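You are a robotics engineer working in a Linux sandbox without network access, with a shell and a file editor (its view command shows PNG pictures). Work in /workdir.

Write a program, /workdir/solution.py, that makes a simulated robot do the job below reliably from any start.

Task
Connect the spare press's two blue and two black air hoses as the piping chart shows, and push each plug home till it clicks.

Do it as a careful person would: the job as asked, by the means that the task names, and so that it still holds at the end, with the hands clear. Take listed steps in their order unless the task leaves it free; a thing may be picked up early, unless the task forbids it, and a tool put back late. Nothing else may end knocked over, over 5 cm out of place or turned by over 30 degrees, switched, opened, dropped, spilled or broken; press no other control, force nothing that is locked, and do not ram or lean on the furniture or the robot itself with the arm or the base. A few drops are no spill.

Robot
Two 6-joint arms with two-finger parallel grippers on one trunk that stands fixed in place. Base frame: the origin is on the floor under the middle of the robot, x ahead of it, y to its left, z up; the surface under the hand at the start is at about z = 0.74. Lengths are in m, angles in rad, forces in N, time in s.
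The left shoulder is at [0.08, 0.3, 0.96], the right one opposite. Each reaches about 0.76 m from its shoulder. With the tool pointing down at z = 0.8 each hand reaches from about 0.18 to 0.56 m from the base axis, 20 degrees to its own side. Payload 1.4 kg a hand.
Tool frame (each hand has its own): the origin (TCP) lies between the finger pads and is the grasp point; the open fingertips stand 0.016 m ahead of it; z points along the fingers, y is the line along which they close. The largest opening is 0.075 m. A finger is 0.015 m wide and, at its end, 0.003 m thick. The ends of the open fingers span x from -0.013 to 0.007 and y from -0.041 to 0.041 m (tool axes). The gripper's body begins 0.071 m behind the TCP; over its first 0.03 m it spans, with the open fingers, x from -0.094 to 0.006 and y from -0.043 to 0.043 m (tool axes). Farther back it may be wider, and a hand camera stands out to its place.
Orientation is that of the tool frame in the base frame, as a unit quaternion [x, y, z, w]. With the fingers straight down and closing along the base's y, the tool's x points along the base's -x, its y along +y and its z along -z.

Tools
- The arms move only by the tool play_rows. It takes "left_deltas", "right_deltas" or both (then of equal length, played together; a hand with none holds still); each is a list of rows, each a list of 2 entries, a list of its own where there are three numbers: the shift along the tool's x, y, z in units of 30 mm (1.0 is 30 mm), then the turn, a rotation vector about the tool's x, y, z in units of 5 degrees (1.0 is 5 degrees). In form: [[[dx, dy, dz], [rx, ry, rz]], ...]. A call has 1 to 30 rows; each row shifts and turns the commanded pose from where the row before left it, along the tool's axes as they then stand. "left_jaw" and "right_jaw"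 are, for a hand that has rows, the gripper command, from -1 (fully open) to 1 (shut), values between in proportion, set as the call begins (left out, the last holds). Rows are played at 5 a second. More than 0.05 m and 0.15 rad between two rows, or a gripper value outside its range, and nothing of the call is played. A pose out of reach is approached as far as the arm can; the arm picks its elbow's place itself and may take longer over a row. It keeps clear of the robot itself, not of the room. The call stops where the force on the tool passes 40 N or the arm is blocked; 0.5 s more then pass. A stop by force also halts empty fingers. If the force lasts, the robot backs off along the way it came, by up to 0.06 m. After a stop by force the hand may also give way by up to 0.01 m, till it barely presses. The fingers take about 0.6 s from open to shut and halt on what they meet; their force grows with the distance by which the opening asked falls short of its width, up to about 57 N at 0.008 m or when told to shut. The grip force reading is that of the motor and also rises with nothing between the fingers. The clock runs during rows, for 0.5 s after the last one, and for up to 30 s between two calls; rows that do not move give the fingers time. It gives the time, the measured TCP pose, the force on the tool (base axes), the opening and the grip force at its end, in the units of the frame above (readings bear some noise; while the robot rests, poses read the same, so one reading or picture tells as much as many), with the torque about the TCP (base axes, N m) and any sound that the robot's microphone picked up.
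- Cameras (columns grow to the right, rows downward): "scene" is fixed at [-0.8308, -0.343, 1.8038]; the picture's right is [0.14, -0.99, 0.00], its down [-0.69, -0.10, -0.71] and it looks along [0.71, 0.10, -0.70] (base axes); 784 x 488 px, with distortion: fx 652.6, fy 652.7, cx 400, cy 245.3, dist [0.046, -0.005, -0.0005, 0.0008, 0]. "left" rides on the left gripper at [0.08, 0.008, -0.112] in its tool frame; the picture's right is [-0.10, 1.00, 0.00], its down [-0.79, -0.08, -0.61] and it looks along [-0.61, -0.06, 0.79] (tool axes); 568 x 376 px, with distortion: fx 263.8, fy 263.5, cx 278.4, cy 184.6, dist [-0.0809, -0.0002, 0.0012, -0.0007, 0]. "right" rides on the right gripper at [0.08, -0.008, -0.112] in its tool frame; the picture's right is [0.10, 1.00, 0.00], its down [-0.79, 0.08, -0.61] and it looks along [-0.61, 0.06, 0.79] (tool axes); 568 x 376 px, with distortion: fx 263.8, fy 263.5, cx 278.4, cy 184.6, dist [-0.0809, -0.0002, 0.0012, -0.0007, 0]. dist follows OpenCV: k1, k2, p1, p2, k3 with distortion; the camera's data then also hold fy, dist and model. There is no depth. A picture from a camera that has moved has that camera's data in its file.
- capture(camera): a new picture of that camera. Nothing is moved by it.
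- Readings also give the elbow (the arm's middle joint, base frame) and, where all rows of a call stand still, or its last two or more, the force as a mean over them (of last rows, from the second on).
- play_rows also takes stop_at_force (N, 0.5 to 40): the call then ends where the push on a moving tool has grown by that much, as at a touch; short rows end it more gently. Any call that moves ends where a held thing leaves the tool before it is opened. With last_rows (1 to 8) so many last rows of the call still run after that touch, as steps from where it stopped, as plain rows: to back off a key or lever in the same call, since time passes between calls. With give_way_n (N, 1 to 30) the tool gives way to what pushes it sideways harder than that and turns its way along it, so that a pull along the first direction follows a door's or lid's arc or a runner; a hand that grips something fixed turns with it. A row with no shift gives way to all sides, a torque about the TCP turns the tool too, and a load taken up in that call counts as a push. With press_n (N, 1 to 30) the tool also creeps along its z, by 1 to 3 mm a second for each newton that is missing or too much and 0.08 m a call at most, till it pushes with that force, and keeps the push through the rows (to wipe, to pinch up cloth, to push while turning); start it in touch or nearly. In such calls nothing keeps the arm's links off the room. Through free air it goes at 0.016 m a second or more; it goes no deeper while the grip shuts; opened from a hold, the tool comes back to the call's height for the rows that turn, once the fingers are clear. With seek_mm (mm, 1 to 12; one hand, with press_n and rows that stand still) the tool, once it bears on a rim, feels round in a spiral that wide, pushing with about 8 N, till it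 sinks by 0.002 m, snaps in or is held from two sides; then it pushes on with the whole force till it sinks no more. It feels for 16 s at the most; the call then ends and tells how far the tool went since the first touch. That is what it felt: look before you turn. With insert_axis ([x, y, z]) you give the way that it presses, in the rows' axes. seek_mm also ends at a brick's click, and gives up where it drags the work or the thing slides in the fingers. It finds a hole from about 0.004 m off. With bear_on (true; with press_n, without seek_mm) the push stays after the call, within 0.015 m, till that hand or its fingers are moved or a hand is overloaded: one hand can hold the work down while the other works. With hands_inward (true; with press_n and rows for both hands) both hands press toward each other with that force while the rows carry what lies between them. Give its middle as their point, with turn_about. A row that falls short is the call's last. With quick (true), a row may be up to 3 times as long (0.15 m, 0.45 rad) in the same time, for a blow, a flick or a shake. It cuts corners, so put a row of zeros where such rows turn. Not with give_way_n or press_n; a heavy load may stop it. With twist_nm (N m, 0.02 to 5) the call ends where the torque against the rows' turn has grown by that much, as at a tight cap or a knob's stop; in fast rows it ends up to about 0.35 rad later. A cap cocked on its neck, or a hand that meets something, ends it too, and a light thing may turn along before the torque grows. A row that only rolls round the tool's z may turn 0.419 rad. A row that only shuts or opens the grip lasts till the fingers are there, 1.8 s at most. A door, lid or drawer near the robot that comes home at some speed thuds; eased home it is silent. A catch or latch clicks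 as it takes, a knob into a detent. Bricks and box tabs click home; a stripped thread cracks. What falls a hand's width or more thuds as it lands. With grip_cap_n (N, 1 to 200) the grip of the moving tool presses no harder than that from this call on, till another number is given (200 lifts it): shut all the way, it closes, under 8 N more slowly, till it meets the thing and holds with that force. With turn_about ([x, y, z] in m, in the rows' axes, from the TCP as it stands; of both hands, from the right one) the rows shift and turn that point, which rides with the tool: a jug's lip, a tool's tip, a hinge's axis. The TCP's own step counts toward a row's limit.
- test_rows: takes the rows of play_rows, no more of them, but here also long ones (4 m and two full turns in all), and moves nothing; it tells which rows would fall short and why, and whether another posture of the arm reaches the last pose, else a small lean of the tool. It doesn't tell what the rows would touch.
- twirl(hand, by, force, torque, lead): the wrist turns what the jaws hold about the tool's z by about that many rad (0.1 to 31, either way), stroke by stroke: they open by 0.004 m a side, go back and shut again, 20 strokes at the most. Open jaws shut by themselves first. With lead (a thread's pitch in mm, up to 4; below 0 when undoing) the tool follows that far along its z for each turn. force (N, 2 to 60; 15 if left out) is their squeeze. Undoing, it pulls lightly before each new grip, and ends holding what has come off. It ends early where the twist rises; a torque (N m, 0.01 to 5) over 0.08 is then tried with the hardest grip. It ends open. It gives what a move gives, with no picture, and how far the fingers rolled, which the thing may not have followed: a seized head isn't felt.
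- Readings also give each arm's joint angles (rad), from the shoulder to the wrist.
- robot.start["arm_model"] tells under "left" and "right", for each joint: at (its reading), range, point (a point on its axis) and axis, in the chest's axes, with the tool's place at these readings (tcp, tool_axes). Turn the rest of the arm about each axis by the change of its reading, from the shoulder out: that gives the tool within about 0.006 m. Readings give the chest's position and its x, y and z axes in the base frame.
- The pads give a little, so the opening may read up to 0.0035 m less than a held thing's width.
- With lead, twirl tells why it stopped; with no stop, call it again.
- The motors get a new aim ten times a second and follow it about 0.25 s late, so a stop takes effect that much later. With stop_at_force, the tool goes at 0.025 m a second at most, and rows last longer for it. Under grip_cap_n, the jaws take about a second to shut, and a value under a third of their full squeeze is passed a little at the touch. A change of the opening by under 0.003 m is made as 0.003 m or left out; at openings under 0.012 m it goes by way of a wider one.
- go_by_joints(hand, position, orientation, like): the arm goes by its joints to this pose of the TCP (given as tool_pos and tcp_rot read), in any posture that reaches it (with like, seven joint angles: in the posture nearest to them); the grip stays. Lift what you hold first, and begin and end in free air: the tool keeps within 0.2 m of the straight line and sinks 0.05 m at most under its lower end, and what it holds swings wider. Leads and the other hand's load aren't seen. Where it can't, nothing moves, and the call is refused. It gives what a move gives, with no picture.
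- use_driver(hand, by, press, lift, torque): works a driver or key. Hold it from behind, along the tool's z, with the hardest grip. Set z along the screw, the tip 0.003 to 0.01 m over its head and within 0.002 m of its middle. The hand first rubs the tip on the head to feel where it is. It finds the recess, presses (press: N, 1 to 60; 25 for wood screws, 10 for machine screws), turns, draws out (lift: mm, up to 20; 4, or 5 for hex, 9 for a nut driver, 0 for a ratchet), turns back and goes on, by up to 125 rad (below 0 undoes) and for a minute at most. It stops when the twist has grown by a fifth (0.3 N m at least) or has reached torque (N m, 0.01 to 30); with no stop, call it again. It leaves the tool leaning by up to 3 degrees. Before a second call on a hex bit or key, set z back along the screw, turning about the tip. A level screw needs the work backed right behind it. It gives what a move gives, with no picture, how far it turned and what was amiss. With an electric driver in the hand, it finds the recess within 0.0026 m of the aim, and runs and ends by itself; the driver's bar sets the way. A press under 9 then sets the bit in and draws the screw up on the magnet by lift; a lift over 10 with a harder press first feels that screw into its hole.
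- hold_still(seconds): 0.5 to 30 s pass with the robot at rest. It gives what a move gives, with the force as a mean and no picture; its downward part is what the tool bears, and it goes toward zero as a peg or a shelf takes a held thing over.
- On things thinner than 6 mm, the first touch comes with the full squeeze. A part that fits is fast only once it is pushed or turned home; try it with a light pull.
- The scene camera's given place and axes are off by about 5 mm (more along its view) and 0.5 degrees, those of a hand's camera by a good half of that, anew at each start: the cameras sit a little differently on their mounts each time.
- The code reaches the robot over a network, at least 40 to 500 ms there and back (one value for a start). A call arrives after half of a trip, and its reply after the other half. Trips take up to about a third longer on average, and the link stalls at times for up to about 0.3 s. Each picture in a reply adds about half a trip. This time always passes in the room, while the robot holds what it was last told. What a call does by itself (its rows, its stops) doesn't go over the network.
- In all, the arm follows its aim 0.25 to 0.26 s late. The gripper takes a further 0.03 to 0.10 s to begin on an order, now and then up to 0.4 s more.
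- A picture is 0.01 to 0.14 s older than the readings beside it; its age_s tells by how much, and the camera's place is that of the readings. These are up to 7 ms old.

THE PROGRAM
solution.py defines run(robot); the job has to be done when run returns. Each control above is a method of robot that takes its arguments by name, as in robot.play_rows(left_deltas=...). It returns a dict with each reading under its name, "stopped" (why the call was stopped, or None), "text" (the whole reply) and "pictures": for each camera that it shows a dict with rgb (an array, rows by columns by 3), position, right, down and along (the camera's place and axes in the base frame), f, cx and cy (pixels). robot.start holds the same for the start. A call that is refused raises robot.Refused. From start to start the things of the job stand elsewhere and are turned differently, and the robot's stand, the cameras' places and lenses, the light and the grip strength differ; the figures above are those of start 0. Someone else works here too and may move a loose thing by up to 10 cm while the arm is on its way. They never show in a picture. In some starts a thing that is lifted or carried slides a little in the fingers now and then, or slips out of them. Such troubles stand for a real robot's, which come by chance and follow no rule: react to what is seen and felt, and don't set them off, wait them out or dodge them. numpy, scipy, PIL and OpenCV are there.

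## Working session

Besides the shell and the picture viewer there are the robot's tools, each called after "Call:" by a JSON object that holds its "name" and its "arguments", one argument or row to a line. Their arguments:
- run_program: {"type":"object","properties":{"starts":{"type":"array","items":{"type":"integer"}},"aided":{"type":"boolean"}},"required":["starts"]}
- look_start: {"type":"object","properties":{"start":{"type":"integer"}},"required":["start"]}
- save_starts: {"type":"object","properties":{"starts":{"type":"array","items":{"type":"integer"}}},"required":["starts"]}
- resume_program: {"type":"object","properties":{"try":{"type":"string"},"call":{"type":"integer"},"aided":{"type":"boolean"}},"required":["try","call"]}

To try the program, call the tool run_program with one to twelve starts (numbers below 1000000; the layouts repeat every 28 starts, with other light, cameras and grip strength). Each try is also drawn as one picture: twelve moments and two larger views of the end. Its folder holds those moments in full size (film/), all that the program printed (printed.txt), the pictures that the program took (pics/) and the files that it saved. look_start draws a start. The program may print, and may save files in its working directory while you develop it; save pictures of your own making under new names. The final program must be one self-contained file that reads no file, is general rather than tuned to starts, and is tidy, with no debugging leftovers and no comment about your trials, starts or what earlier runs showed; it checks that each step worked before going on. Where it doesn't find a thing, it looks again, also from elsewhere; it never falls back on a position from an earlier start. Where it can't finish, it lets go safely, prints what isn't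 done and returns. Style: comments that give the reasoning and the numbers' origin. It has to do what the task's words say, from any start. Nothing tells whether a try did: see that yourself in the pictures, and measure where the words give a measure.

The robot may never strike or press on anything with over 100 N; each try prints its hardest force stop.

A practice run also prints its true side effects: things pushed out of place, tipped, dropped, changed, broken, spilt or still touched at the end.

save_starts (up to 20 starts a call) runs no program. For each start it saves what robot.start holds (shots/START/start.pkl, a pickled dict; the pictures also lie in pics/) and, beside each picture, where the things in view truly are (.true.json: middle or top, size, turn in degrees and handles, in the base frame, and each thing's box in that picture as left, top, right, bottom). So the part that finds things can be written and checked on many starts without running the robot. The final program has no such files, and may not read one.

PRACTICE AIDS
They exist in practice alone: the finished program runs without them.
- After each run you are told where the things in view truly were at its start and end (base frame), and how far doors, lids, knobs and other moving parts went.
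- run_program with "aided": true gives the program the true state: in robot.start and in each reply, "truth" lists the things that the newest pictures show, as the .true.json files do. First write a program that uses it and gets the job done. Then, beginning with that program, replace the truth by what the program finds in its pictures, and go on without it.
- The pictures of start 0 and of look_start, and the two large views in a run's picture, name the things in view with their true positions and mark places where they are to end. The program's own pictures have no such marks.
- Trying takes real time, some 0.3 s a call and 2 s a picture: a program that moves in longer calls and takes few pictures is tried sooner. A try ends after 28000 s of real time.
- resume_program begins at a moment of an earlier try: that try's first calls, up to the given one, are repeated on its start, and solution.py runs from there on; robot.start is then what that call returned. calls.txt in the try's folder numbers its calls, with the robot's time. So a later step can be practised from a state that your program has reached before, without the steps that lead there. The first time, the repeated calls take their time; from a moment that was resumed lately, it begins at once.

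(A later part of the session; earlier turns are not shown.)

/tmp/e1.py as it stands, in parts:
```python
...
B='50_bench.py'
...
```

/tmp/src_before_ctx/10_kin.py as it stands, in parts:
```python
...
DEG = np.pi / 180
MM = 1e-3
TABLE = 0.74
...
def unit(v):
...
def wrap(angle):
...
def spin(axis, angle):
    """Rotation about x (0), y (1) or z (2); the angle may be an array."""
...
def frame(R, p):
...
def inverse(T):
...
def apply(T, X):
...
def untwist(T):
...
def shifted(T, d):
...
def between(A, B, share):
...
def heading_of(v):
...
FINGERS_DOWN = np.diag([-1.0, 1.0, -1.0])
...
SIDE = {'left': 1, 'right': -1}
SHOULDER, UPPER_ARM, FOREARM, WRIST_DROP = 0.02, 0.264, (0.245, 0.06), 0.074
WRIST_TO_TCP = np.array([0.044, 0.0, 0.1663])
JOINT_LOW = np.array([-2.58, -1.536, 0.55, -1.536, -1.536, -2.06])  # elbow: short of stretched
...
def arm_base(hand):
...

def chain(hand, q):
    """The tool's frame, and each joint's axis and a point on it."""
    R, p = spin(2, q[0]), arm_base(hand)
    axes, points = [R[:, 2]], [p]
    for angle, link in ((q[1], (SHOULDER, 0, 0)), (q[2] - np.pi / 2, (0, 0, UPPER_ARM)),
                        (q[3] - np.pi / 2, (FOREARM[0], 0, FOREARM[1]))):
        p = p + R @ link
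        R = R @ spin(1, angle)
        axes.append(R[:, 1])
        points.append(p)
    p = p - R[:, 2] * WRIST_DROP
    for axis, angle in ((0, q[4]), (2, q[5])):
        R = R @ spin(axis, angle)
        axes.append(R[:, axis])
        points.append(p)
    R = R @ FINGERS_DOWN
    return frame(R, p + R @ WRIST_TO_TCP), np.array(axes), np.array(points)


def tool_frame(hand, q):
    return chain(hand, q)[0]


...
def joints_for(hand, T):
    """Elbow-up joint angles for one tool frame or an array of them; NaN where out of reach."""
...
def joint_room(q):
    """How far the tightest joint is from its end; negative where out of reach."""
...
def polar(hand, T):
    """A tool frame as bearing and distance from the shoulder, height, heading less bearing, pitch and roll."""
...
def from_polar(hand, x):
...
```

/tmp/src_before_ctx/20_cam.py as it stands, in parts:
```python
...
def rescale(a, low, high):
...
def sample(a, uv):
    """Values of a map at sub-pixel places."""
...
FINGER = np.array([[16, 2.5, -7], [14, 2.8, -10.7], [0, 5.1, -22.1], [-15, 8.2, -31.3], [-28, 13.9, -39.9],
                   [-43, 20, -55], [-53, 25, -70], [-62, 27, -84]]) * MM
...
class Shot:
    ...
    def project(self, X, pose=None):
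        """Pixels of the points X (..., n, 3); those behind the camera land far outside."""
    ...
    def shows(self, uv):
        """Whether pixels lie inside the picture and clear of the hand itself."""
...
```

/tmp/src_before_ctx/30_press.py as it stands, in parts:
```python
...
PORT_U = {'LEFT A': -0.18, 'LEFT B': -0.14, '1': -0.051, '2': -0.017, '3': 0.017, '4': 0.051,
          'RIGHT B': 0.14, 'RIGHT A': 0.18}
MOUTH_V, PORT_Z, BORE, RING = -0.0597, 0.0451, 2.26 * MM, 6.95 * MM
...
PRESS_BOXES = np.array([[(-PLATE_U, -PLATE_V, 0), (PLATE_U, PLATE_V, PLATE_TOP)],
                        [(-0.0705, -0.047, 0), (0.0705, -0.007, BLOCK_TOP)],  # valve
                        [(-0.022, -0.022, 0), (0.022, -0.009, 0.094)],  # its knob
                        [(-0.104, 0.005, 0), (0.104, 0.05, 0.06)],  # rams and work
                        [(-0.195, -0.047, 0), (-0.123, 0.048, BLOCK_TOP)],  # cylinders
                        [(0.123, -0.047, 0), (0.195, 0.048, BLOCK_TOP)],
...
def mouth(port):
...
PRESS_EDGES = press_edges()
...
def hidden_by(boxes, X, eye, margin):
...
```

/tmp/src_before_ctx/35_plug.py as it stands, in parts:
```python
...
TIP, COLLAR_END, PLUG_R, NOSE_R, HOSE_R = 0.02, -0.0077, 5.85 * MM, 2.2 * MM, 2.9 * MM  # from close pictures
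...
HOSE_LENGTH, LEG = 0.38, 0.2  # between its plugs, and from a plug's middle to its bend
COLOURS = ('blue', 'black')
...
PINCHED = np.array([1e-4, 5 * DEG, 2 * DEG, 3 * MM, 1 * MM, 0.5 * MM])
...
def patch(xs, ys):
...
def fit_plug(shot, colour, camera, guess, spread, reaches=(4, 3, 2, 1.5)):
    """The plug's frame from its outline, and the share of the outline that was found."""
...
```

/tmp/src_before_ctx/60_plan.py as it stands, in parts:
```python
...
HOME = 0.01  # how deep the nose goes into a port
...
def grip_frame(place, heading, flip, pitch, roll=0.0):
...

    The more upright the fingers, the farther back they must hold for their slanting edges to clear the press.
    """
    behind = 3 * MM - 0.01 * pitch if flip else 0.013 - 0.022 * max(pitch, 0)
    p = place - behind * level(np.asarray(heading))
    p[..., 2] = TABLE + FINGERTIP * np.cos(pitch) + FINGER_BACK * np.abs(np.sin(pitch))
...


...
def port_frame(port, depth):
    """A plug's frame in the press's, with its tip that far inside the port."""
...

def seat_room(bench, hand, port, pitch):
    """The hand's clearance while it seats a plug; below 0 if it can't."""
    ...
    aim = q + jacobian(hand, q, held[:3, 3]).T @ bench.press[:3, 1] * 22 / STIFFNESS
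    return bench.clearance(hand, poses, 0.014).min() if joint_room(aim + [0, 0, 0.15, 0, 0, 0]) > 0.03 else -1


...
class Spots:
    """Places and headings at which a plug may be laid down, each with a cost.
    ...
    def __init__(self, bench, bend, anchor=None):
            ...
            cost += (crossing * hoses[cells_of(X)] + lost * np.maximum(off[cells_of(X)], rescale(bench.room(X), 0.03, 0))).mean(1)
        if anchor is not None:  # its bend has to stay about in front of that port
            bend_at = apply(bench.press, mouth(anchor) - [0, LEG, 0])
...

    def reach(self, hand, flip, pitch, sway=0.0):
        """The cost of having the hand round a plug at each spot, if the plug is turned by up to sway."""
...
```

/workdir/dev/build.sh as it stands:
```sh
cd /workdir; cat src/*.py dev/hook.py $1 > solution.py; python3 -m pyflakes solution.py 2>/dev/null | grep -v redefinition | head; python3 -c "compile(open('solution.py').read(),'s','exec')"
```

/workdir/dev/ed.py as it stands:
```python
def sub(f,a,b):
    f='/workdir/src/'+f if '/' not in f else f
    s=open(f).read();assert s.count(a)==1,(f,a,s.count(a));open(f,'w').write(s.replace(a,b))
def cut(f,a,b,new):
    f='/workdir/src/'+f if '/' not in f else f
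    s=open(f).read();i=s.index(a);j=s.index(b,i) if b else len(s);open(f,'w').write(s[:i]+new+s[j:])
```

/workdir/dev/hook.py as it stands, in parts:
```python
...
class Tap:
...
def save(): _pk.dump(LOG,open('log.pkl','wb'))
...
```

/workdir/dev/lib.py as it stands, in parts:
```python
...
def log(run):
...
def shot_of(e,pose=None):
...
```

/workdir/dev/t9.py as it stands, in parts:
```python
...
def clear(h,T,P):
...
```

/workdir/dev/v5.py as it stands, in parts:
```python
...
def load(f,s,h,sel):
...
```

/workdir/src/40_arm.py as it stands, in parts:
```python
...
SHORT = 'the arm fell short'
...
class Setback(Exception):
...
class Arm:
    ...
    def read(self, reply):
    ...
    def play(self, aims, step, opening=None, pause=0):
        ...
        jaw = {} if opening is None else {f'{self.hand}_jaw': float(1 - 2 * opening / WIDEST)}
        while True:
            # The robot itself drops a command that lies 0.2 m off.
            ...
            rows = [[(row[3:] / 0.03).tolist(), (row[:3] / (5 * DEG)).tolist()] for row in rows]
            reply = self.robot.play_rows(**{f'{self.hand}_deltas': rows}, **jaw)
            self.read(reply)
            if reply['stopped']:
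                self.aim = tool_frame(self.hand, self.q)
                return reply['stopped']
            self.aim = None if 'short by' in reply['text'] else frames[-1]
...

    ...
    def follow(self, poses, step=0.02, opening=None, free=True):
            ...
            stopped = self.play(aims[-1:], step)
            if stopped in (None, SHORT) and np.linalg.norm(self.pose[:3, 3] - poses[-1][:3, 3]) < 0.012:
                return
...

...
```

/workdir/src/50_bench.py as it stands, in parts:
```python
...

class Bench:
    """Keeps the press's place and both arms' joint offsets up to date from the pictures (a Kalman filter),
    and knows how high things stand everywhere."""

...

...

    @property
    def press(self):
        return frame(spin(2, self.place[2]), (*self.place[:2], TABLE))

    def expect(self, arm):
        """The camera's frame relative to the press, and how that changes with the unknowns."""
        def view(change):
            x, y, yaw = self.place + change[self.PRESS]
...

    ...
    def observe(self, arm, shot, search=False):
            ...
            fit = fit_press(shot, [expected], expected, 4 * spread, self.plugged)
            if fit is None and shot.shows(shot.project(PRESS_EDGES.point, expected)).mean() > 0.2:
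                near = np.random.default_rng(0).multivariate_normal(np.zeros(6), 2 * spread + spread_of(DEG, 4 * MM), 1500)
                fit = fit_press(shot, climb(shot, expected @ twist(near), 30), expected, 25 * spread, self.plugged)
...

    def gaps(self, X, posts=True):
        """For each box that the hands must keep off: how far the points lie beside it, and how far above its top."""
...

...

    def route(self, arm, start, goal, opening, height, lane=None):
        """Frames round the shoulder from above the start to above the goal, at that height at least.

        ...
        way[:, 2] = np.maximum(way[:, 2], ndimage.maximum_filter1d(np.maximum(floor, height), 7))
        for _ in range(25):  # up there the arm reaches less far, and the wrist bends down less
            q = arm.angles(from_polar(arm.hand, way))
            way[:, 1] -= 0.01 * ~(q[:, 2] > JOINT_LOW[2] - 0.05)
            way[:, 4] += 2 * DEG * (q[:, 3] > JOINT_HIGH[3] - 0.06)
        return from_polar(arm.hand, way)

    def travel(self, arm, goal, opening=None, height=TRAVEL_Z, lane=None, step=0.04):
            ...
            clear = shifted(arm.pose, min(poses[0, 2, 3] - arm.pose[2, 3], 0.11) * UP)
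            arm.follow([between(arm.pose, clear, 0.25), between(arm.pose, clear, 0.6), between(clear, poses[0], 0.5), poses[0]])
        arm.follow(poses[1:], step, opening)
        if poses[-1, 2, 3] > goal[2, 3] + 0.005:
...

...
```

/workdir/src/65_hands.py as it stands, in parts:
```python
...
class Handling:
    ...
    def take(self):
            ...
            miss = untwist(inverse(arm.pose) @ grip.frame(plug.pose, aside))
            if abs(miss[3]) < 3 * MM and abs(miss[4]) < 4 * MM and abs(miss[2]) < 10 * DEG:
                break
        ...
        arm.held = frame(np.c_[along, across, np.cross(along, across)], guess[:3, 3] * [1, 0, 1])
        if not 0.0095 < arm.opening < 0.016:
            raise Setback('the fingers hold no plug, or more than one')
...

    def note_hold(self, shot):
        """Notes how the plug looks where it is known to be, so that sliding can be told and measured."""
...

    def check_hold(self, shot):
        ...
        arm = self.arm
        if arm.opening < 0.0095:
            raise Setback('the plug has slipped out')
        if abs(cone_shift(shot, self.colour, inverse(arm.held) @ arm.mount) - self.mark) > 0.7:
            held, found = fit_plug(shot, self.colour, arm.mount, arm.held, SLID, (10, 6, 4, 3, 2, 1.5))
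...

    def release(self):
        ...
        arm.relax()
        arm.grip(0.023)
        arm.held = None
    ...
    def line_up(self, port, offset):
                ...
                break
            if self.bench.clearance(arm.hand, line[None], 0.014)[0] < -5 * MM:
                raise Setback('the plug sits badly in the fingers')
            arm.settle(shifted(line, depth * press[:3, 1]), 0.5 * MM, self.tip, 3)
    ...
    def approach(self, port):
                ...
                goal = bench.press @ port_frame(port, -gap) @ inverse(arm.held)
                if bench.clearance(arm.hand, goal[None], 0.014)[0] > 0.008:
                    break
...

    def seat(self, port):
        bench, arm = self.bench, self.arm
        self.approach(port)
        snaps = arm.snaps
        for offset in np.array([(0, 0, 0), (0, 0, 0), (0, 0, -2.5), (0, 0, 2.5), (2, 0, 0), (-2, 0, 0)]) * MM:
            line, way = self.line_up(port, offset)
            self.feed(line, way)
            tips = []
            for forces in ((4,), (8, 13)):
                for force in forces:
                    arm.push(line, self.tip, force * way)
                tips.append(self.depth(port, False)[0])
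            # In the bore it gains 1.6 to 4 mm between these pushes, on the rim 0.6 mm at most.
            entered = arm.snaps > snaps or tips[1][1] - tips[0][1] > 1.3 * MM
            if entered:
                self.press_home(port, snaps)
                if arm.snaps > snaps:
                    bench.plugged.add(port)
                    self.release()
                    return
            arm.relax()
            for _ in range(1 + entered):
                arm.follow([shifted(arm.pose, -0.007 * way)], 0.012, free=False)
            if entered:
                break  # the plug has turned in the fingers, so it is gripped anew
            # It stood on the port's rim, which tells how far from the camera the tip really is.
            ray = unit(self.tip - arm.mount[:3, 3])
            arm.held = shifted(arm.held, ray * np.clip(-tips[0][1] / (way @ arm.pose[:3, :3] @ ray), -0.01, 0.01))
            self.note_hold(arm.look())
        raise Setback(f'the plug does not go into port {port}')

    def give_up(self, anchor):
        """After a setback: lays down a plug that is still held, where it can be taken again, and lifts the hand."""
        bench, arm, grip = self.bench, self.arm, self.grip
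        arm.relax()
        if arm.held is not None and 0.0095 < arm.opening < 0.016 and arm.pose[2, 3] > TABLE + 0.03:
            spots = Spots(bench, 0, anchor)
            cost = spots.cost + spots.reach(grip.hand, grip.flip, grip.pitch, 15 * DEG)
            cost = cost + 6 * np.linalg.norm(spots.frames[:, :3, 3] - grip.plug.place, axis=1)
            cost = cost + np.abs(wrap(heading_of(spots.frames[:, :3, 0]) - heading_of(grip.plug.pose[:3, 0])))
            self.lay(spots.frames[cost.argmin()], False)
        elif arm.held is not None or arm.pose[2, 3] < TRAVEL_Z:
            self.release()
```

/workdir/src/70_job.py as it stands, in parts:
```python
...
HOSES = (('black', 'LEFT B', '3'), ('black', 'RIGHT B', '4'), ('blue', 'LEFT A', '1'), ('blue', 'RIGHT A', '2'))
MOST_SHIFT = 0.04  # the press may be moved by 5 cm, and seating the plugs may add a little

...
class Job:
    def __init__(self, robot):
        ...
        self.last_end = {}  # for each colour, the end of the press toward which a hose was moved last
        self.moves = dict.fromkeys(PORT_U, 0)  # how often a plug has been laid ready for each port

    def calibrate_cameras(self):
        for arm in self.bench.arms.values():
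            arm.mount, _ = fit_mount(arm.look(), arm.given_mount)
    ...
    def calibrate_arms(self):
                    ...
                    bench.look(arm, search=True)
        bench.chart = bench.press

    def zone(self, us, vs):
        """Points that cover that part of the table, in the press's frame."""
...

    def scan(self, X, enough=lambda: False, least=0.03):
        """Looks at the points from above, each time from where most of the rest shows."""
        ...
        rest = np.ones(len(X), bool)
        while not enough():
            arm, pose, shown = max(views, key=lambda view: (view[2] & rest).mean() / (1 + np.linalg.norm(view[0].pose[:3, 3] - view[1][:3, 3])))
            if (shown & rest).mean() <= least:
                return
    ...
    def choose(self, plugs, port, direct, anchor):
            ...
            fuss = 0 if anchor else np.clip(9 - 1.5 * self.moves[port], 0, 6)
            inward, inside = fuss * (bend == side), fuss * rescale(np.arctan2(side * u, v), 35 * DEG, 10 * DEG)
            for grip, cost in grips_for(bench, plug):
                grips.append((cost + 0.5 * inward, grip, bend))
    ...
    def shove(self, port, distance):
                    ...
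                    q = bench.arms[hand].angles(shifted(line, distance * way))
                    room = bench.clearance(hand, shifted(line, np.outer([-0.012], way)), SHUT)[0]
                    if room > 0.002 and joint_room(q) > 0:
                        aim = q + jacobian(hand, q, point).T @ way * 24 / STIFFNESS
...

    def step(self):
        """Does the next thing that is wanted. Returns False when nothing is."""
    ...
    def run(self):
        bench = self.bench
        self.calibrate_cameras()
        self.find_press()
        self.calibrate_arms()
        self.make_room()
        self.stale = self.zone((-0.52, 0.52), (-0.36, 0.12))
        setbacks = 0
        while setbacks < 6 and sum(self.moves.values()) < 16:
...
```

View /tmp/a.png

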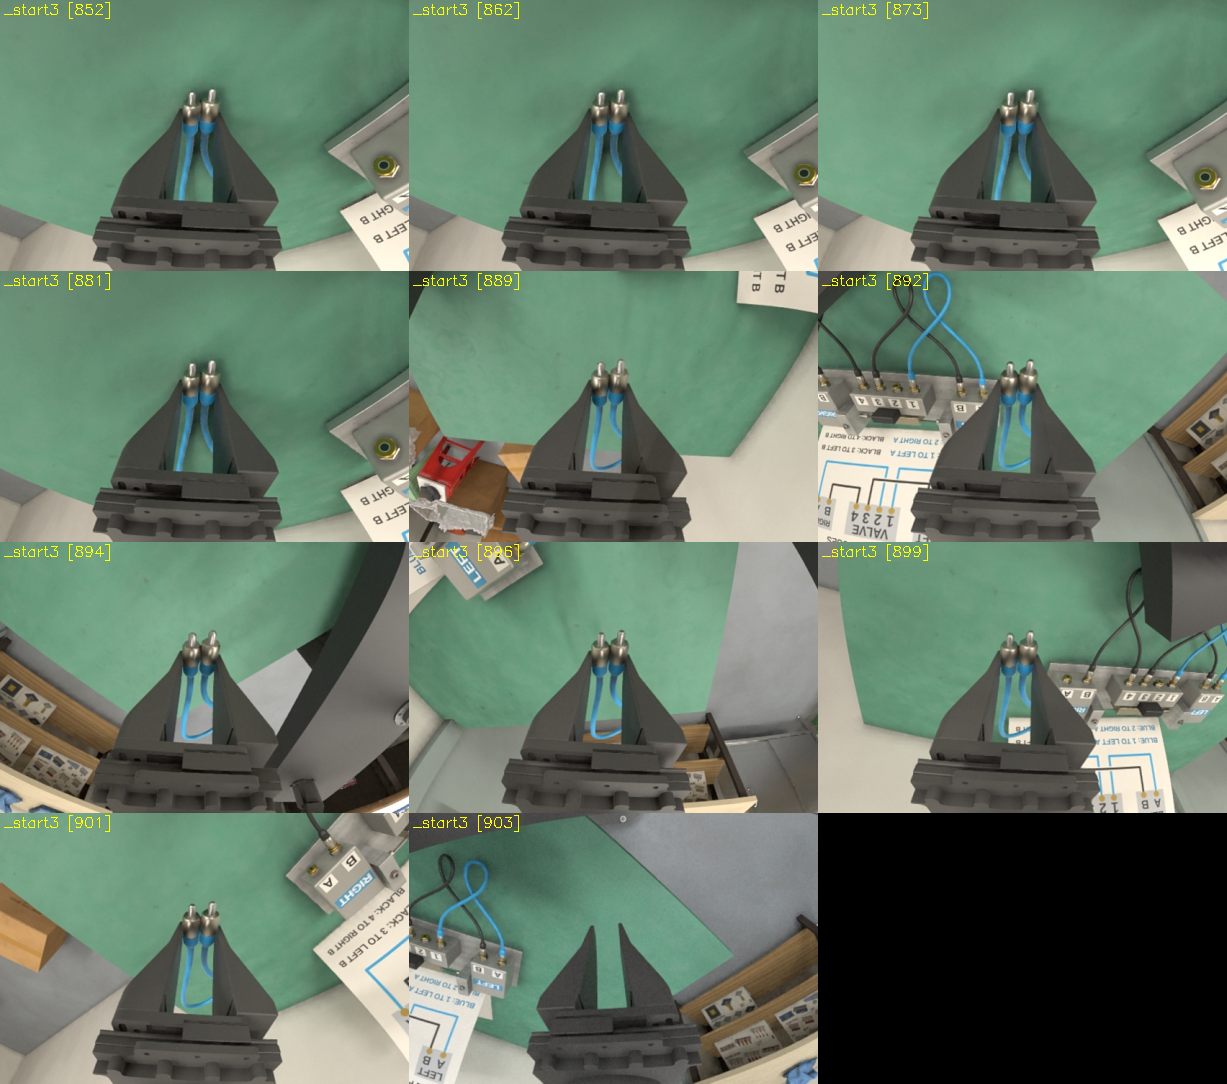

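```bash
cd /workdir && cat > /tmp/e5.py <<'EOF'
exec(open('/workdir/dev/ed.py').read())
# --- chain for arrays
cut('10_kin.py','def chain(hand, q):','def tool_frame','''def chain(hand, q):
    """The tool's frame, and each joint's axis and a point on it; q may be an array of postures."""
    q = np.moveaxis(q, -1, 0)
    R, p = spin(2, q[0]), arm_base(hand)
    axes, points = [R[..., 2]], [p]
    for angle, link in ((q[1], (SHOULDER, 0, 0)), (q[2] - np.pi / 2, (0, 0, UPPER_ARM)),
                        (q[3] - np.pi / 2, (FOREARM[0], 0, FOREARM[1]))):
        p = p + R @ link
        R = R @ spin(1, angle)
        axes.append(R[..., 1])
        points.append(p)
    p = p - R[..., 2] * WRIST_DROP
    for axis, angle in ((0, q[4]), (2, q[5])):
        R = R @ spin(axis, angle)
        axes.append(R[..., axis])
        points.append(p)
    R = R @ FINGERS_DOWN
    return frame(R, p + R @ WRIST_TO_TCP), axes, points


''')
# --- fixtures
cut('50_bench.py','    def gaps(self, X, posts=True):','    def route(','''    def gaps(self, X, port=None):
        """For each box that the hands must keep off: how far the points lie beside it, and how far above its top.

        The fitting of the port that is being worked on is left out.
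        """
        yield from gaps_to([PLATFORM], X)
        if self.place is not None:
            fittings = [[mouth(other) - [RING, 0.04 * (other in self.plugged), PORT_Z], mouth(other) + [RING, 0.013, RING]]
                        for other in PORT_U if other != port]
            yield from gaps_to([*PRESS_BOXES, *fittings], apply(inverse(self.press), X))
            yield from gaps_to(CHART_BOXES, apply(inverse(self.chart), X))

    def too_low(self, hand, poses, opening, margin):
        """By how much the hand at these frames has to rise to keep the margin; below 0 where it is clear."""
        return np.max([np.where(beside < margin, margin - above, -1).max(-1)
                       for beside, above in self.gaps(hand_points(hand, poses, opening))], axis=0)

    def room(self, X, port=None):
        """How far points are from the nearest fixture."""
        return np.min([np.maximum(*gap) for gap in self.gaps(X, port)], axis=0)

    def clearance(self, hand, poses, opening, port=None):
        """How far the hand at these frames is from the nearest fixture; -1 where the arm can't reach."""
        kept, q = np.full(poses.shape[:-2], -1.0), self.arms[hand].angles(poses)
        reached = joint_room(q) > 0.05
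        kept[reached] = np.minimum(self.room(hand_points(hand, poses[reached], opening), port).min(-1),
                                   body_room(hand, q[reached], opening))
        return kept

''')
sub('50_bench.py','''class Bench:
''','''def gaps_to(boxes, X):
    x, y, z = np.moveaxis(X.astype(np.float32), -1, 0)
    for low, high in np.float32(boxes):
        across, along = np.maximum(low[0] - x, x - high[0]), np.maximum(low[1] - y, y - high[1])
        yield np.hypot(across.clip(0), along.clip(0)) + np.maximum(across, along).clip(max=0), z - high[2]


def body_room(hand, q, opening):
    """How far the hand is from the robot's trunk and shoulders. The robot judges that by its readings."""
    points = hand_points(hand, tool_frame(hand, q), opening)
    return np.min([np.maximum(*gap) for gap in gaps_to(POSTS, points)], axis=(0, -1))


class Bench:
''')
sub('50_bench.py','''        for _ in range(25):  # up there the arm reaches less far, and the wrist bends down less
            q = arm.angles(from_polar(arm.hand, way))
            way[:, 1] -= 0.01 * ~(q[:, 2] > JOINT_LOW[2] - 0.05)
''','''        for _ in range(25):  # up there the arm reaches less far, and the wrist bends down less
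            q = arm.angles(from_polar(arm.hand, way))
            way[:, 1] += 0.004 * (body_room(arm.hand, q, opening) < 0.004) - 0.01 * ~(q[:, 2] > JOINT_LOW[2] - 0.05)
''')
sub('50_bench.py','''            arm.follow([between(arm.pose, clear, 0.25), between(arm.pose, clear, 0.6), between(clear, poses[0], 0.5), poses[0]])
''','''            rise = np.array([between(arm.pose, clear, 0.25), between(arm.pose, clear, 0.6), between(clear, poses[0], 0.5)])
            arm.follow([*rise[~np.isnan(arm.angles(rise)).any(1)], poses[0]])
''')
sub('50_bench.py','''            if fit is None and shot.shows(shot.project(PRESS_EDGES.point, expected)).mean() > 0.2:
''','''            in_view = shot.shows(shot.project(PRESS_EDGES.point, expected)).mean()
            search |= in_view > 0.6 and np.linalg.norm(expected[:3, 3]) < 0.45
            if fit is None and in_view > 0.2:
''')
# --- grips
cut('60_plan.py','    The more upright the fingers','    p = place - behind','''    The fingers hold well back, or their slanting edges would meet the fitting before the plug is home.
    """
    behind = 3 * MM - 0.01 * pitch if flip else 0.012 - 0.006 * max(pitch, 0)
''')
sub('60_plan.py','bench.clearance(hand, poses, 0.014).min() if','bench.clearance(hand, poses, 0.014, port).min() if')
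sub('60_plan.py','''        if anchor is not None:  # its bend''','''            if anchor is None:  # it touches down farther back, and what hangs over the table's edge stays there
                cost += lost * off[cells_of(X - 0.08 * frames[:, None, :3, 0])].max(1)
        if anchor is not None:  # its bend''')
sub('65_hands.py','abs(miss[3]) < 3 * MM and','abs(miss[3]) < 2.5 * MM and')
sub('65_hands.py','arm.grip(0.023)','arm.grip(max(arm.opening, 0.012) + 0.011)')
sub('65_hands.py','''            if self.bench.clearance(arm.hand, line[None], 0.014)[0] < -5 * MM:
''','''            if self.covers_nose or self.bench.clearance(arm.hand, line[None], 0.014, port)[0] < -5 * MM:
''')
sub('65_hands.py','''    def note_hold(self, shot):''','''    @property
    def covers_nose(self):
        """Whether the fingers would meet the fitting, which reaches 3.7 mm above the axis where they lie."""
        edge = apply(inverse(self.arm.held), FINGER[:4, [2, 1, 0]] * [1, 0, 1])
        return np.interp(3.7 * MM, edge[:, 2], edge[:, 0]) > TIP - HOME - 0.5 * MM

    def note_hold(self, shot):''')
sub('65_hands.py','if bench.clearance(arm.hand, goal[None], 0.014)[0] > 0.008:','if bench.clearance(arm.hand, goal[None], 0.014, port)[0] > 0.008:')
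cut('65_hands.py','    def seat(self, port):','    def give_up','''    def seat(self, port):
        bench, arm = self.bench, self.arm
        self.approach(port)
        snaps = arm.snaps
        for offset in np.array([(0, 0, 0), (0, 0, 0), (0, 0, -2.5), (0, 0, 2.5), (2, 0, 0), (-2, 0, 0)]) * MM:
            line, way = self.line_up(port, offset)
            tips, entered = [], True
            try:
                self.feed(line, way)
                for forces in ((4,), (8, 13)):
                    for force in forces:
                        arm.push(line, self.tip, force * way)
                    tips.append(self.depth(port, False)[0])
                # In the bore it gains 1.6 to 4 mm between these pushes, on the rim 0.6 mm at most.
                entered = tips[1][1] - tips[0][1] > 1.3 * MM
                if entered:
                    self.press_home(port, snaps)
            except Setback as why:
                print(why)
            if arm.snaps > snaps:
                bench.plugged.add(port)
                self.release()
                return
            arm.relax()
            for _ in range(1 + entered):
                arm.follow([shifted(arm.pose, -0.007 * way)], 0.012, free=False)
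            if entered:
                break  # the plug has turned in the fingers, so it is gripped anew
            # It stood on the port's rim, which tells how far from the camera the tip really is.
            ray = unit(self.tip - arm.mount[:3, 3])
            arm.held = shifted(arm.held, ray * np.clip(-tips[0][1] / (way @ arm.pose[:3, :3] @ ray), -0.01, 0.01))
            self.note_hold(arm.look())
        raise Setback(f'the plug does not go into port {port}')

''')
sub('70_job.py','SHUT)[0]\n                    if room > 0.002','SHUT, port)[0]\n                    if room > 0.002')
sub('70_job.py','''            inward, inside = fuss * (bend == side), fuss * rescale(np.arctan2(side * u, v), 35 * DEG, 10 * DEG)
''','''            inward, inside = fuss * (bend == side), fuss * rescale(np.arctan2(side * u, v), 42 * DEG, 24 * DEG)
            if not any(np.linalg.norm(other.place - path[-1]) < 0.04 for other in bench.loose if other.colour == plug.colour):
                inside = fuss  # the other plug is out of sight
''')
EOF
python3 /tmp/e5.py && cat > dev/r1.py <<'EOF'
exec(open('dev/lib.py').read())
for run,ns in (('036_start1',(385,402)),('036_start9',(560,580))):
  for e in log(run):
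    if ns[0]<=e['n']<=ns[1]: print(run,e['n'],e['hand'],body_room(e['hand'],e['q'],e['opening']),polar(e['hand'],tool_frame(e['hand'],e['q'])))
EOF
python3 dev/r1.py; grep -n "robot's body" runs/036_start{1,9}/log.txt | cut -c1-40; sed -n '395,402p' runs/036_start1/calls.txt | cut -c1-200; grep -il "someone\|moved by" runs/*/printed.txt
```

```text
036_start1 385 left 0.18059698 [ 0.2583  0.2948  0.9734  0.9754  0.1149 -0.0561]
036_start1 389 left 0.030727983 [ 1.6449  0.2349  0.8207 -0.1641  0.0607  0.063 ]
036_start1 391 left 0.027646393 [ 1.618   0.2414  0.785  -0.2368  0.0718  0.0671]
036_start9 568 left 0.09807231 [ 1.7554  0.316   0.763  -0.3511  0.1346  0.05  ]
036_start9 571 left 0.102126926 [ 1.7581  0.3206  0.8009 -0.3514  0.1364  0.0595]
runs/036_start1/log.txt:70:[399]    > ["
runs/036_start1/log.txt:71:[401]    > ["
runs/036_start9/log.txt:116:[573]    > [
runs/036_start9/log.txt:117:[575]    > [
395 587.9 s play_rows
396 588.7 s play_rows
397 589.5 s play_rows
398 590.4 s play_rows
399 591.2 s play_rows
400 592.1 s go_by_joints
401 593.5 s play_rows
402 594.4 s go_by_joints
```

```bash
cd /workdir && cat > dev/x6.py <<'EOF'

def run(robot):
    import itertools,re
    arm=Arm(robot,'left');out=[];start=tool_frame('left',arm.q)
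    for b,h,t,p in itertools.product((-20,10,35,55,75,95,115),(.757,.795,.85),(-50,-20,0,20,50),(0,12,24)):
        D=np.arange(.3,.155,-.005)
        fr=[start]+list(from_polar('left',np.array([(b*DEG,d,h,t*DEG,p*DEG,0) for d in D])))
        rows=[untwist(inverse(a)@c) for a,c in zip(fr,fr[1:])]
        rows=[[(r[3:]/.03).tolist(),(r[:3]/(5*DEG)).tolist()] for r in rows]
        try: r=robot.test_rows(left_deltas=rows)['text']
        except robot.Refused as e: r='REF '+str(e)
        out.append(((b,h,t,p),r))
    _pk.dump(out,open('out.pkl','wb'));print(out[100][1][:600])
EOF
sh dev/build.sh dev/x6.py
```

```text
(no output)
```

Call:
{"name": "run_program", "arguments": {
  "starts": [1],
  "aided": true
}}

```text
start 1: the program ran to its end; ended at 41 s after 315 calls; force stops 0; side effects: none; picture: runs/038_start1/film.png
truly, at the start (base frame, m): blue air hose middle [0.4, 0.07, 0.744]; blue hose plug middle [0.344, -0.029, 0.747], turned -47.0 degrees; blue hose plug middle [0.314, -0.002, 0.747], turned -51.0 degrees; blue air hose middle [0.464, 0.17, 0.745]; blue hose plug middle [0.391, 0.084, 0.747], turned -53.0 degrees; blue hose plug middle [0.366, 0.116, 0.747], turned -61.0 degrees; black air hose middle [-0.085, 0.634, 0.746]; black hose plug middle [-0.022, 0.729, 0.747], turned 133.0 degrees; black hose plug middle [0.007, 0.7, 0.747], turned 125.0 degrees; black air hose middle [-0.041, 0.572, 0.744]; black hose plug middle [0.051, 0.639, 0.747], turned 112.0 degrees; black hose plug middle [0.068, 0.601, 0.747], turned 105.0 degrees; spare press middle [0.278, 0.456, 0.787], turned -37.0 degrees; piping chart middle [0.438, 0.612, 0.873], turned -48.0 degrees
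truly, at the end (base frame, m): blue air hose middle [0.4, 0.07, 0.744]; blue hose plug middle [0.344, -0.029, 0.747], turned -47.0 degrees; blue hose plug middle [0.314, -0.002, 0.747], turned -51.0 degrees; blue air hose middle [0.464, 0.17, 0.745]; blue hose plug middle [0.391, 0.084, 0.747], turned -53.0 degrees; blue hose plug middle [0.366, 0.116, 0.747], turned -61.0 degrees; black air hose middle [-0.085, 0.634, 0.746]; black hose plug middle [-0.022, 0.729, 0.747], turned 133.0 degrees; black hose plug middle [0.007, 0.7, 0.747], turned 125.0 degrees; black air hose middle [-0.041, 0.572, 0.744]; black hose plug middle [0.051, 0.639, 0.747], turned 112.0 degrees; black hose plug middle [0.068, 0.601, 0.747], turned 105.0 degrees; spare press middle [0.278, 0.456, 0.787], turned -37.0 degrees; piping chart middle [0.438, 0.612, 0.873], turned -48.0 degrees
left hand would fall short: row 16, 17, 18, 19, 20, 21, 22, 23, 24, 25, 26, 27, 28, 29 (row 16: the arm would meet the robot's body; short by 0.008 m and 0.0 rad; no clear posture reaches the last pose from here)
```

```bash
cd /workdir && cat > dev/r2.py <<'EOF'
exec(open('dev/lib.py').read())
import re,collections
out=pickle.load(open('runs/038_start1/out.pkl','rb'));D=np.arange(.3,.155,-.005)
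rows=collections.defaultdict(list);B=[]
for (b,h,t,p),r in out:
    m=re.search(r"row (\d+): the arm would meet",r)
    if not m: rows[b,h].append('    -   ');continue
    k=int(m.group(1))-1
    T=from_polar('left',np.array([(b*DEG,D[k]+.0025,h,t*DEG,p*DEG,0)]));q=joints_for('left',T)
    B.append((b,h,t,p,D[k]+.0025))
    rows[b,h].append('%3d:%3d '%(D[k]*1e3,body_room('left',q,.075)[0]*1e3))
for k,v in rows.items(): print(k,''.join(v))
pickle.dump(B,open('/tmp/B.pkl','wb'))
EOF
python3 dev/r2.py
```

```text
(-20, 0.757) 169: 59 174: 56 179: 54     -   204: 45 219: 46     -   229: 52 249: 55     -   239: 63 259: 67     -   229: 79 244: 85 
(-20, 0.795) 169: 59 174: 56 179: 54     -   164:  8 209: 37     -   164: -8 234: 41     -   164: -6 244: 52     -       -   224: 65 
(-20, 0.85)     -       -       -       -       -       -   164: 11 189: 14 194:  3     -   179:  3 184:  0     -       -       -   
(10, 0.757)     -   194: 61 209: 64     -   224: 53 244: 58     -   224: 51 244: 55     -   214: 55 234: 60     -   179: 61 189: 64 
(10, 0.795)     -       -   199: 54     -       -   229: 43     -   164: -7 229: 40     -       -   214: 40     -   159: 42 179: 55 
(10, 0.85)     -       -       -       -       -       -   164: 14 184: 12 194:  6     -   179: 20 184: 10     -       -       -   
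(35, 0.757)     -   189: 25 194: 24 159:  0 269: 73 290: 76 159:  0 259: 70 274: 69 179: 33 224: 57 239: 60 199: 72 199: 69 199: 68 
(35, 0.795)     -   164:  6 174: 12     -   169: -4 274: 61 164:  3 174: -5 259: 54 179: 33 194: 33 224: 48 199: 72 199: 69 199: 68 
(35, 0.85)     -       -       -       -       -       -   164:  3 189:  6 194: -2 169: 25 179: 20 184: 15 174: 50 174: 49 174: 43 
(55, 0.757) 184: 24 199: 34 219: 49 179:-10 244: 29 259: 27 174:  1 285: 68 300: 67 164:  9 264: 77 274: 76 184: 34 199: 42 214: 51 
(55, 0.795) 179: 26 199: 34 219: 49     -   184:-11 249: 17 159: -1 184:  0 290: 57 159:  6 179: 10 264: 70 184: 34 199: 42 214: 51 
(55, 0.85) 179: 60 184: 43 184: 27     -       -       -   164:  2 189:  4 194: -4     -   179: 10 184:  8 179: 30 179: 24 184: 24 
(75, 0.757) 194: 34 199: 31 204: 34 184: -9 239: 25 254: 26 194: -6 259: 30 274: 28 179:  2 264: 49 300: 69 174: 29 229: 71 219: 52 
(75, 0.795) 194: 34 199: 31 204: 34 174:  4 189:-11 244: 16     -   199: -8 264: 18     -   169: -3 264: 40 174: 29 184: 28 194: 28 
(75, 0.85) 174: 38 174: 26 179: 18 164: 23 164:  5 169: -3 164: 11 189: 14 194:  3     -   179:  5 184:  0 164: 20 164: 15 164:  9 
(95, 0.757) 179: 30 219: 57 229: 63 169:-10 249: 31 269: 36 199: -3 254: 28 300: 57 194:  0 249: 34 264: 34 184: 22 214: 45 229: 57 
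(95, 0.795) 179: 30 184: 27 219: 54     -   164: -3 254: 22     -   204:-11 259: 17 159:  4 199: -8 249: 19 184: 27 189: 29 214: 45 
(95, 0.85) 164: 18 164: 14 164:  8     -       -       -   159:  8 189: 16 194:  4 159: 17 179: 16 184:  6 169: 22 169: 15 169: 10 
(115, 0.757) 300:143 300:137 300:129 300:106 300: 89 300: 79 179: -9 274: 48 300: 56 194: -2 300: 80 300: 66 209: 49 300:125 300:120 
(115, 0.795) 179: 32 189: 29 199: 29     -   169:  0 285: 68 174:  9 189: -8 274: 33 194: 11 204: -3 300: 66 209: 49 214: 48 300:120 
(115, 0.85) 169: 24 169: 15 174: 10     -       -   159:-10 169: 11 189:  9 194: -1 179: 36 184: 24 184: 12 189: 60 189: 43 189: 28 
```

```bash
cd /workdir && sed -i "s/body_room('left',q,.075)\[0\]\*1e3/min(body_room('left',q,.075)[0],np.min([np.maximum(*g) for g in gaps_to([PLATFORM],hand_points('left',T,.075))]))*1e3/" dev/r2.py && python3 dev/r2.py | grep -v "0.85)"; python3 - <<'EOF'
exec(open('/workdir/dev/lib.py').read())
for x in ([1.618,0.2414,0.765,-0.2368,0.0718,0.0671],):
    T=from_polar('left',np.array([x]));print(np.min([np.maximum(*g) for g in gaps_to([PLATFORM],hand_points('left',T,.03))]))
EOF
```

```text
(-20, 0.757) 169:  0 174:  0 179:  0     -   204: -4 219: -7     -   229: -1 249:  1     -   239:  0 259:  2     -   229:  5 244:  4 
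(-20, 0.795) 169:  1 174:  0 179:  0     -   164:  1 209: -4     -   164: -8 234: -4     -   164: -6 244:  0     -       -   224: -4 
(10, 0.757)     -   194: -4 209: -6     -   224: -2 244:  1     -   224: -2 244:  1     -   214:  1 234:  6     -   179:  5 189:  6 
(10, 0.795)     -       -   199: -4     -       -   229: -2     -   164: -7 229: -2     -       -   214: -4     -   159: -2 179:  3 
(35, 0.757)     -   189: -8 194: -5 159: -3 269:  0 290:  0 159: -3 259:  6 274:  4 179:  1 224:  3 239:  6 199:  1 199:  0 199: -1 
(35, 0.795)     -   164:  1 174: -4     -   169: -4 274:  0 164:  3 174: -5 259:  0 179:  1 194:  4 224:  0 199:  1 199:  0 199: -1 
(55, 0.757) 184:  3 199:  0 219:  0 179:-10 244: -4 259: -7 174: -3 285:  0 300:  0 164: -3 264:  4 274:  5 184:  0 199:  0 214:  1 
(55, 0.795) 179:  1 199:  2 219:  2     -   184:-11 249: -4 159: -1 184:  0 290:  1 159:  6 179:  8 264:  6 184:  1 199:  0 214:  1 
(75, 0.757) 194:  0 199:  0 204: -2 184: -9 239: -4 254: -3 194: -6 259:  0 274: -1 179: -3 264:  0 300: 18 174: -3 229:  3 219:  8 
(75, 0.795) 194:  1 199:  0 204: -1 174:  0 189:-11 244: -4     -   199: -8 264: -1     -   169: -3 264: -3 174:  0 184:  0 194: -1 
(95, 0.757) 179: -3 219: -4 229: -7 169:-10 249: -2 269:  1 199: -3 254: -1 300: 27 194: -3 249:  4 264:  4 184:  0 214:  4 229:  9 
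(95, 0.795) 179:  1 184:  0 219: -4     -   164: -3 254: -3     -   204:-11 259:  0 159:  0 199: -8 249: -2 184:  1 189:  0 214:  1 
(115, 0.757) 300: 49 300: 37 300: 30 300: 38 300: 16 300:  0 179: -9 274:  4 300: 12 194: -3 300: 47 300: 35 209: -1 300: 76 300: 73 
(115, 0.795) 179:  2 189:  0 199: -5     -   169:  0 285: -1 174: -1 189: -8 274: -2 194:  0 204: -3 300: 35 209:  0 214:  0 300: 73 
0.0052753687
```

```bash
cd /workdir && cat > /tmp/e6.py <<'EOF'
exec(open('/workdir/dev/ed.py').read())
sub('50_bench.py','''is from the robot's trunk and shoulders. The robot judges that by its readings."""''','''is from the robot's own body, which the robot judges by its readings."""''')
sub('50_bench.py','gaps_to(POSTS, points)]','gaps_to([PLATFORM, *POSTS], points)]')
sub('40_arm.py','''            if stopped in (None, SHORT) and np.linalg.norm(self.pose[:3, 3] - poses[-1][:3, 3]) < 0.012:''','''            if stopped in (None, SHORT) and np.linalg.norm(self.pose[:3, 3] - poses[-1][:3, 3]) < (0.012 if free else 0.03):''')
EOF
python3 /tmp/e6.py; cat > dev/r3.py <<'EOF'
exec(open('dev/lib.py').read())
COL={p:c for c,*ps in HOSES for p in ps}
R=[]
for run in ('036_start2','036_start3','036_start5','036_start7','036_start9','036_start6'):
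  for e in log(run)[::2]:
    if e['view'] is None or e.get('held') is not None or e['tool'][2,3]<.9: continue
    sh=shot_of(e)
    for port in PORT_U:
        P=inverse(port_frame(port,HOME))@e['view'];eye=P[:3,3]
        X=patch((-15,-12.5,-10),(-2.5,0,2.5))+unit(eye*[0,1,1])*5*MM
        uv=sh.project(X,P);Xp=apply(port_frame(port,HOME),X)
        if not sh.shows(uv).all() or np.linalg.norm(eye)>.42 or hidden_by(PRESS_BOXES,Xp,e['view'][:3,3],2*MM).any(): continue
        if hidden_by(PLATFORM[None],apply(e['pose']@inverse(e['view']),Xp),e['pose'][:3,3],.01).any(): continue
        R.append((port in e['plugged'],COL[port]=='blue',sample(sh.maps[COL[port]],uv).mean(),fit_plug(sh,COL[port],e['view'],port_frame(port,HOME),PINCHED,(2,1.5))[1],eye[0]/np.linalg.norm(eye)))
R=np.array(R)
for a in (0,1):
  for b in (0,1):
    m=(R[:,0]==a)&(R[:,1]==b);print('plugged',a,'blue',b,m.sum(),np.percentile(R[m,2],[0,2,10,50,90,98,100]).round(2),np.percentile(R[m,3],[0,2,10,50,90,98,100]).round(2))
EOF
python3 dev/r3.py
```

```text
plugged 0 blue 0 133 [0. 0. 0. 0. 0. 0. 0.] [0.   0.   0.   0.08 0.2  0.23 0.27]
plugged 0 blue 1 306 [0.   0.   0.   0.   0.   0.   0.61] [0.   0.   0.   0.08 0.13 0.14 0.2 ]
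plugged 1 blue 0 201 [0.01 0.38 0.54 0.84 0.96 0.98 0.99] [0.16 0.41 0.53 0.61 0.73 0.83 0.88]
plugged 1 blue 1 49 [0.98 1.   1.   1.   1.   1.   1.  ] [0.53 0.59 0.59 0.67 0.74 0.76 0.8 ]
```

```bash
cd /workdir && cat > /tmp/e7.py <<'EOF'
exec(open('/workdir/dev/ed.py').read())
sub('40_arm.py','''            reply = self.robot.play_rows(**{f'{self.hand}_deltas': rows}, **jaw)
''','''            try:
                reply = self.robot.play_rows(**{f'{self.hand}_deltas': rows}, **jaw)
            except self.robot.Refused as why:
                raise Setback(str(why)) from why
''')
cut('65_hands.py','    def give_up(self, anchor):',None,'''    def give_up(self, anchor):
        """After a setback: lays down a plug that is still held, where it can be taken again, and lifts the hand."""
        bench, arm, grip = self.bench, self.arm, self.grip
        arm.relax()
        if arm.held is not None and self.holds and arm.pose[2, 3] > TABLE + 0.03:
            spots = Spots(bench, 0, anchor)
            cost = spots.cost + spots.reach(grip.hand, grip.flip, grip.pitch, 15 * DEG)
            cost = cost + 6 * np.linalg.norm(spots.frames[:, :3, 3] - grip.plug.place, axis=1)
            cost = cost + np.abs(wrap(heading_of(spots.frames[:, :3, 0]) - heading_of(grip.plug.pose[:3, 0])))
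            for spot in spots.frames[np.argsort(cost)[[0, 10, 40]]]:
                try:
                    return self.lay(spot, False)
                except Setback:
                    if not self.holds:
                        break
        if arm.held is not None or arm.pose[2, 3] < TRAVEL_Z:
            self.release()
''')
sub('65_hands.py','if not 0.0095 < arm.opening < 0.016:','if not self.holds:')
sub('65_hands.py','''        if arm.opening < 0.0095:
            raise Setback('the plug has slipped out')
        if abs(''','''        if not self.holds:
            raise Setback('the plug has slipped out')
        if abs(''')
sub('65_hands.py','''        if arm.opening < 0.0095:
            raise Setback('the plug has slipped out')
        arm.follow''','''        if not self.holds:
            raise Setback('the plug has slipped out')
        arm.follow''')
sub('65_hands.py','''    @property
    def ray(self):''','''    @property
    def holds(self):
        return 0.0095 < self.arm.opening < 0.016

    @property
    def ray(self):''')
sub('60_plan.py','''def seat_room(''','''def shows_plug(shot, port, colour):
    """Whether the picture shows a plug of that colour home in the port; None if it doesn't show the place."""
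    if shot.view is None:
        return None
    home, eye = port_frame(port, HOME), shot.view[:3, 3]
    collar = apply(home, patch((-15, -12.5, -10), (-2.5, 0, 2.5))) + unit((eye - home[:3, 3]) * [1, 0, 1]) * 5 * MM
    uv = shot.project(collar, shot.view)
    if (not shot.shows(uv).all() or np.linalg.norm(eye - home[:3, 3]) > 0.42 or hidden_by(PRESS_BOXES, collar, eye, 2 * MM).any()
            or hidden_by(PLATFORM[None], apply(shot.pose @ inverse(shot.view), collar), shot.pose[:3, 3], 0.01).any()):
        return None
    # At an empty port neither figure passes 0.3.
    return sample(shot.maps[colour], uv).mean() > 0.3 and fit_plug(shot, colour, shot.view, home, PINCHED, (2, 1.5))[1] > 0.3


def seat_room(''')
sub('70_job.py','''        self.moves = dict.fromkeys(PORT_U, 0)  # how often a plug has been laid ready for each port
''','''        self.moves = dict.fromkeys(PORT_U, 0)  # how often a plug has been laid ready for each port
        self.setbacks = dict.fromkeys(COLOURS, 0)
        self.stale = None  # the points of the table that want a new look; None for all
''')
cut('70_job.py','    def step(self):',None,'''    def step(self, colour):
        """Does the next thing that is wanted for the hoses of that colour."""
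        bench = self.bench
        plugs = [plug for plug in bench.loose if plug.colour == colour]
        hoses = [ports for kind, *ports in HOSES if kind == colour and not bench.plugged.issuperset(ports)]
        # A hose that is begun comes first, and then the one that was moved last, as it lies on top.
        ports = min(hoses, key=lambda ports: (bench.plugged.isdisjoint(ports), np.sign(PORT_U[ports[0]]) != self.last_end.get(colour)))
        # The outer port comes first, so that the other plug trails on the open table beyond the press's end.
        port, other = sorted(ports, key=lambda port: port in bench.plugged)
        if other in bench.plugged:
            bend = apply(bench.press, mouth(other) - [0, LEG, 0])
            mates = [plug for plug in plugs if np.linalg.norm(plug.bend - bend) < 0.24]
            self.bring(sorted(mates, key=lambda plug: np.linalg.norm(plug.bend - bend))[:1], port, True, other)
        elif len(hoses) == 1:
            self.bring(plugs, port, True)
        elif not self.separate(colour, plugs):
            self.bring([plug for plug in plugs if self.across(plug) * PORT_U[port] > 0], port, True)

    def inspect(self):
        """Looks the ports over, and takes up again any that twice shows empty and never plugged."""
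        bench, empty = self.bench, dict.fromkeys(self.bench.plugged, 0)
        for u, turn in ((-0.09, 0), (0.09, 0), (-0.14, 30), (0.14, -30), (0, 0)):
            if not empty:
                return
            place = apply(bench.press, (u, -0.06, 0))
            arm = bench.use(min(SIDE, key=lambda hand: np.linalg.norm(place - arm_base(hand))))
            bench.travel(arm, viewpoint(arm.hand, place, 0.95, turn * DEG), 0.02)
            shot = bench.look(arm)
            for port in list(empty):
                verdict = shows_plug(shot, port, COLOUR_OF[port])
                empty[port] += verdict is not None
                if verdict:
                    del empty[port]
        bench.plugged -= {port for port, count in empty.items() if count > 1}

    def prepare(self):
        self.calibrate_cameras()
        self.find_press()
        self.calibrate_arms()
        self.make_room()

    def work(self):
        """Goes on from a fresh look after each setback, till the job is done or there is no hope of it."""
        bench, prepared = self.bench, False
        while sum(self.setbacks.values()) < MOST_SETBACKS and sum(self.moves.values()) < MOST_MOVES:
            # Black comes first, as its ports lie between the blue ones; but a colour that gives trouble waits.
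            wanted = {COLOUR_OF[port] for port in PORT_U if port not in bench.plugged}
            colour = min(wanted or COLOURS, key=lambda colour: (self.setbacks[colour] // 5, colour != 'black'))
            try:
                if not prepared:
                    self.prepare()
                    prepared = True
                if wanted:
                    self.scan(self.zone((-0.52, 0.52), (-0.36, 0.12)) if self.stale is None else self.stale)
                    self.step(colour)
                else:
                    self.inspect()
                    if len(bench.plugged) == len(PORT_U):
                        return
                    raise Setback('a plug has come out')
            except Setback as why:
                print(f'Setback: {why}')
                self.setbacks[colour] += 1
                self.stale = None

    def finish(self):
        for arm in self.bench.arms.values():
            try:
                self.bench.park(arm)
            except Setback as why:
                print(f'The {arm.hand} arm could not be parked: {why}')
        missing = [f'{colour} plug in port {port}' for port, colour in COLOUR_OF.items() if port not in self.bench.plugged]
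        print('Not done: ' + ', '.join(missing) if missing else 'All eight plugs have clicked home.')


def run(robot):
    job = Job(robot)
    job.work()
    job.finish()
''')
sub('70_job.py','''MOST_SHIFT =''','''COLOUR_OF = {port: colour for colour, *ports in HOSES for port in ports}
MOST_SETBACKS, MOST_MOVES = 12, 20  # a job without trouble takes 2 to 6 moves
MOST_SHIFT =''')
sub('70_job.py','''    def scan(self, X, enough=lambda: False, least=0.03):''','''    def scan(self, X):''')
sub('70_job.py','while not enough():','while True:')
sub('70_job.py','.mean() <= least:','.mean() <= 0.015:')
sub('70_job.py','''        bench.chart = bench.press

''','''        if not self.shoved:
            bench.chart = bench.press

''') if 0 else None
cut('/workdir/dev/hook.py','def run(robot):',None,'''def run(robot):
    robot=Tap(robot);j=Job(robot);t0=_time.process_time()
    try: j.work();j.finish()
    except Exception: _tb.print_exc(file=_sys.stdout,limit=-3)
    b=j.bench;print('cpu %d'%(_time.process_time()-t0),'moves',sum(j.moves.values()),'shift',(untwist(inverse(b.chart)@b.press)/np.repeat([DEG,MM],3))[2:5].round());save()
print=lambda *a,_p=print,**k: None if str(a[0]).startswith('Setback:') else _p(*a,**k)
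''')
sub('70_job.py','''        self.calibrate_cameras()
        self.find_press()
        self.calibrate_arms()
        self.make_room()

    def work''','''        if not self.calibrated:
            self.calibrate_cameras()
            self.find_press()
            self.calibrate_arms()
            self.calibrated = True
        self.make_room()

    def work''')
sub('70_job.py','''        self.setbacks = dict''','''        self.calibrated = False
        self.setbacks = dict''')
EOF
python3 /tmp/e7.py && sh dev/build.sh
```

```text
(no output)
```

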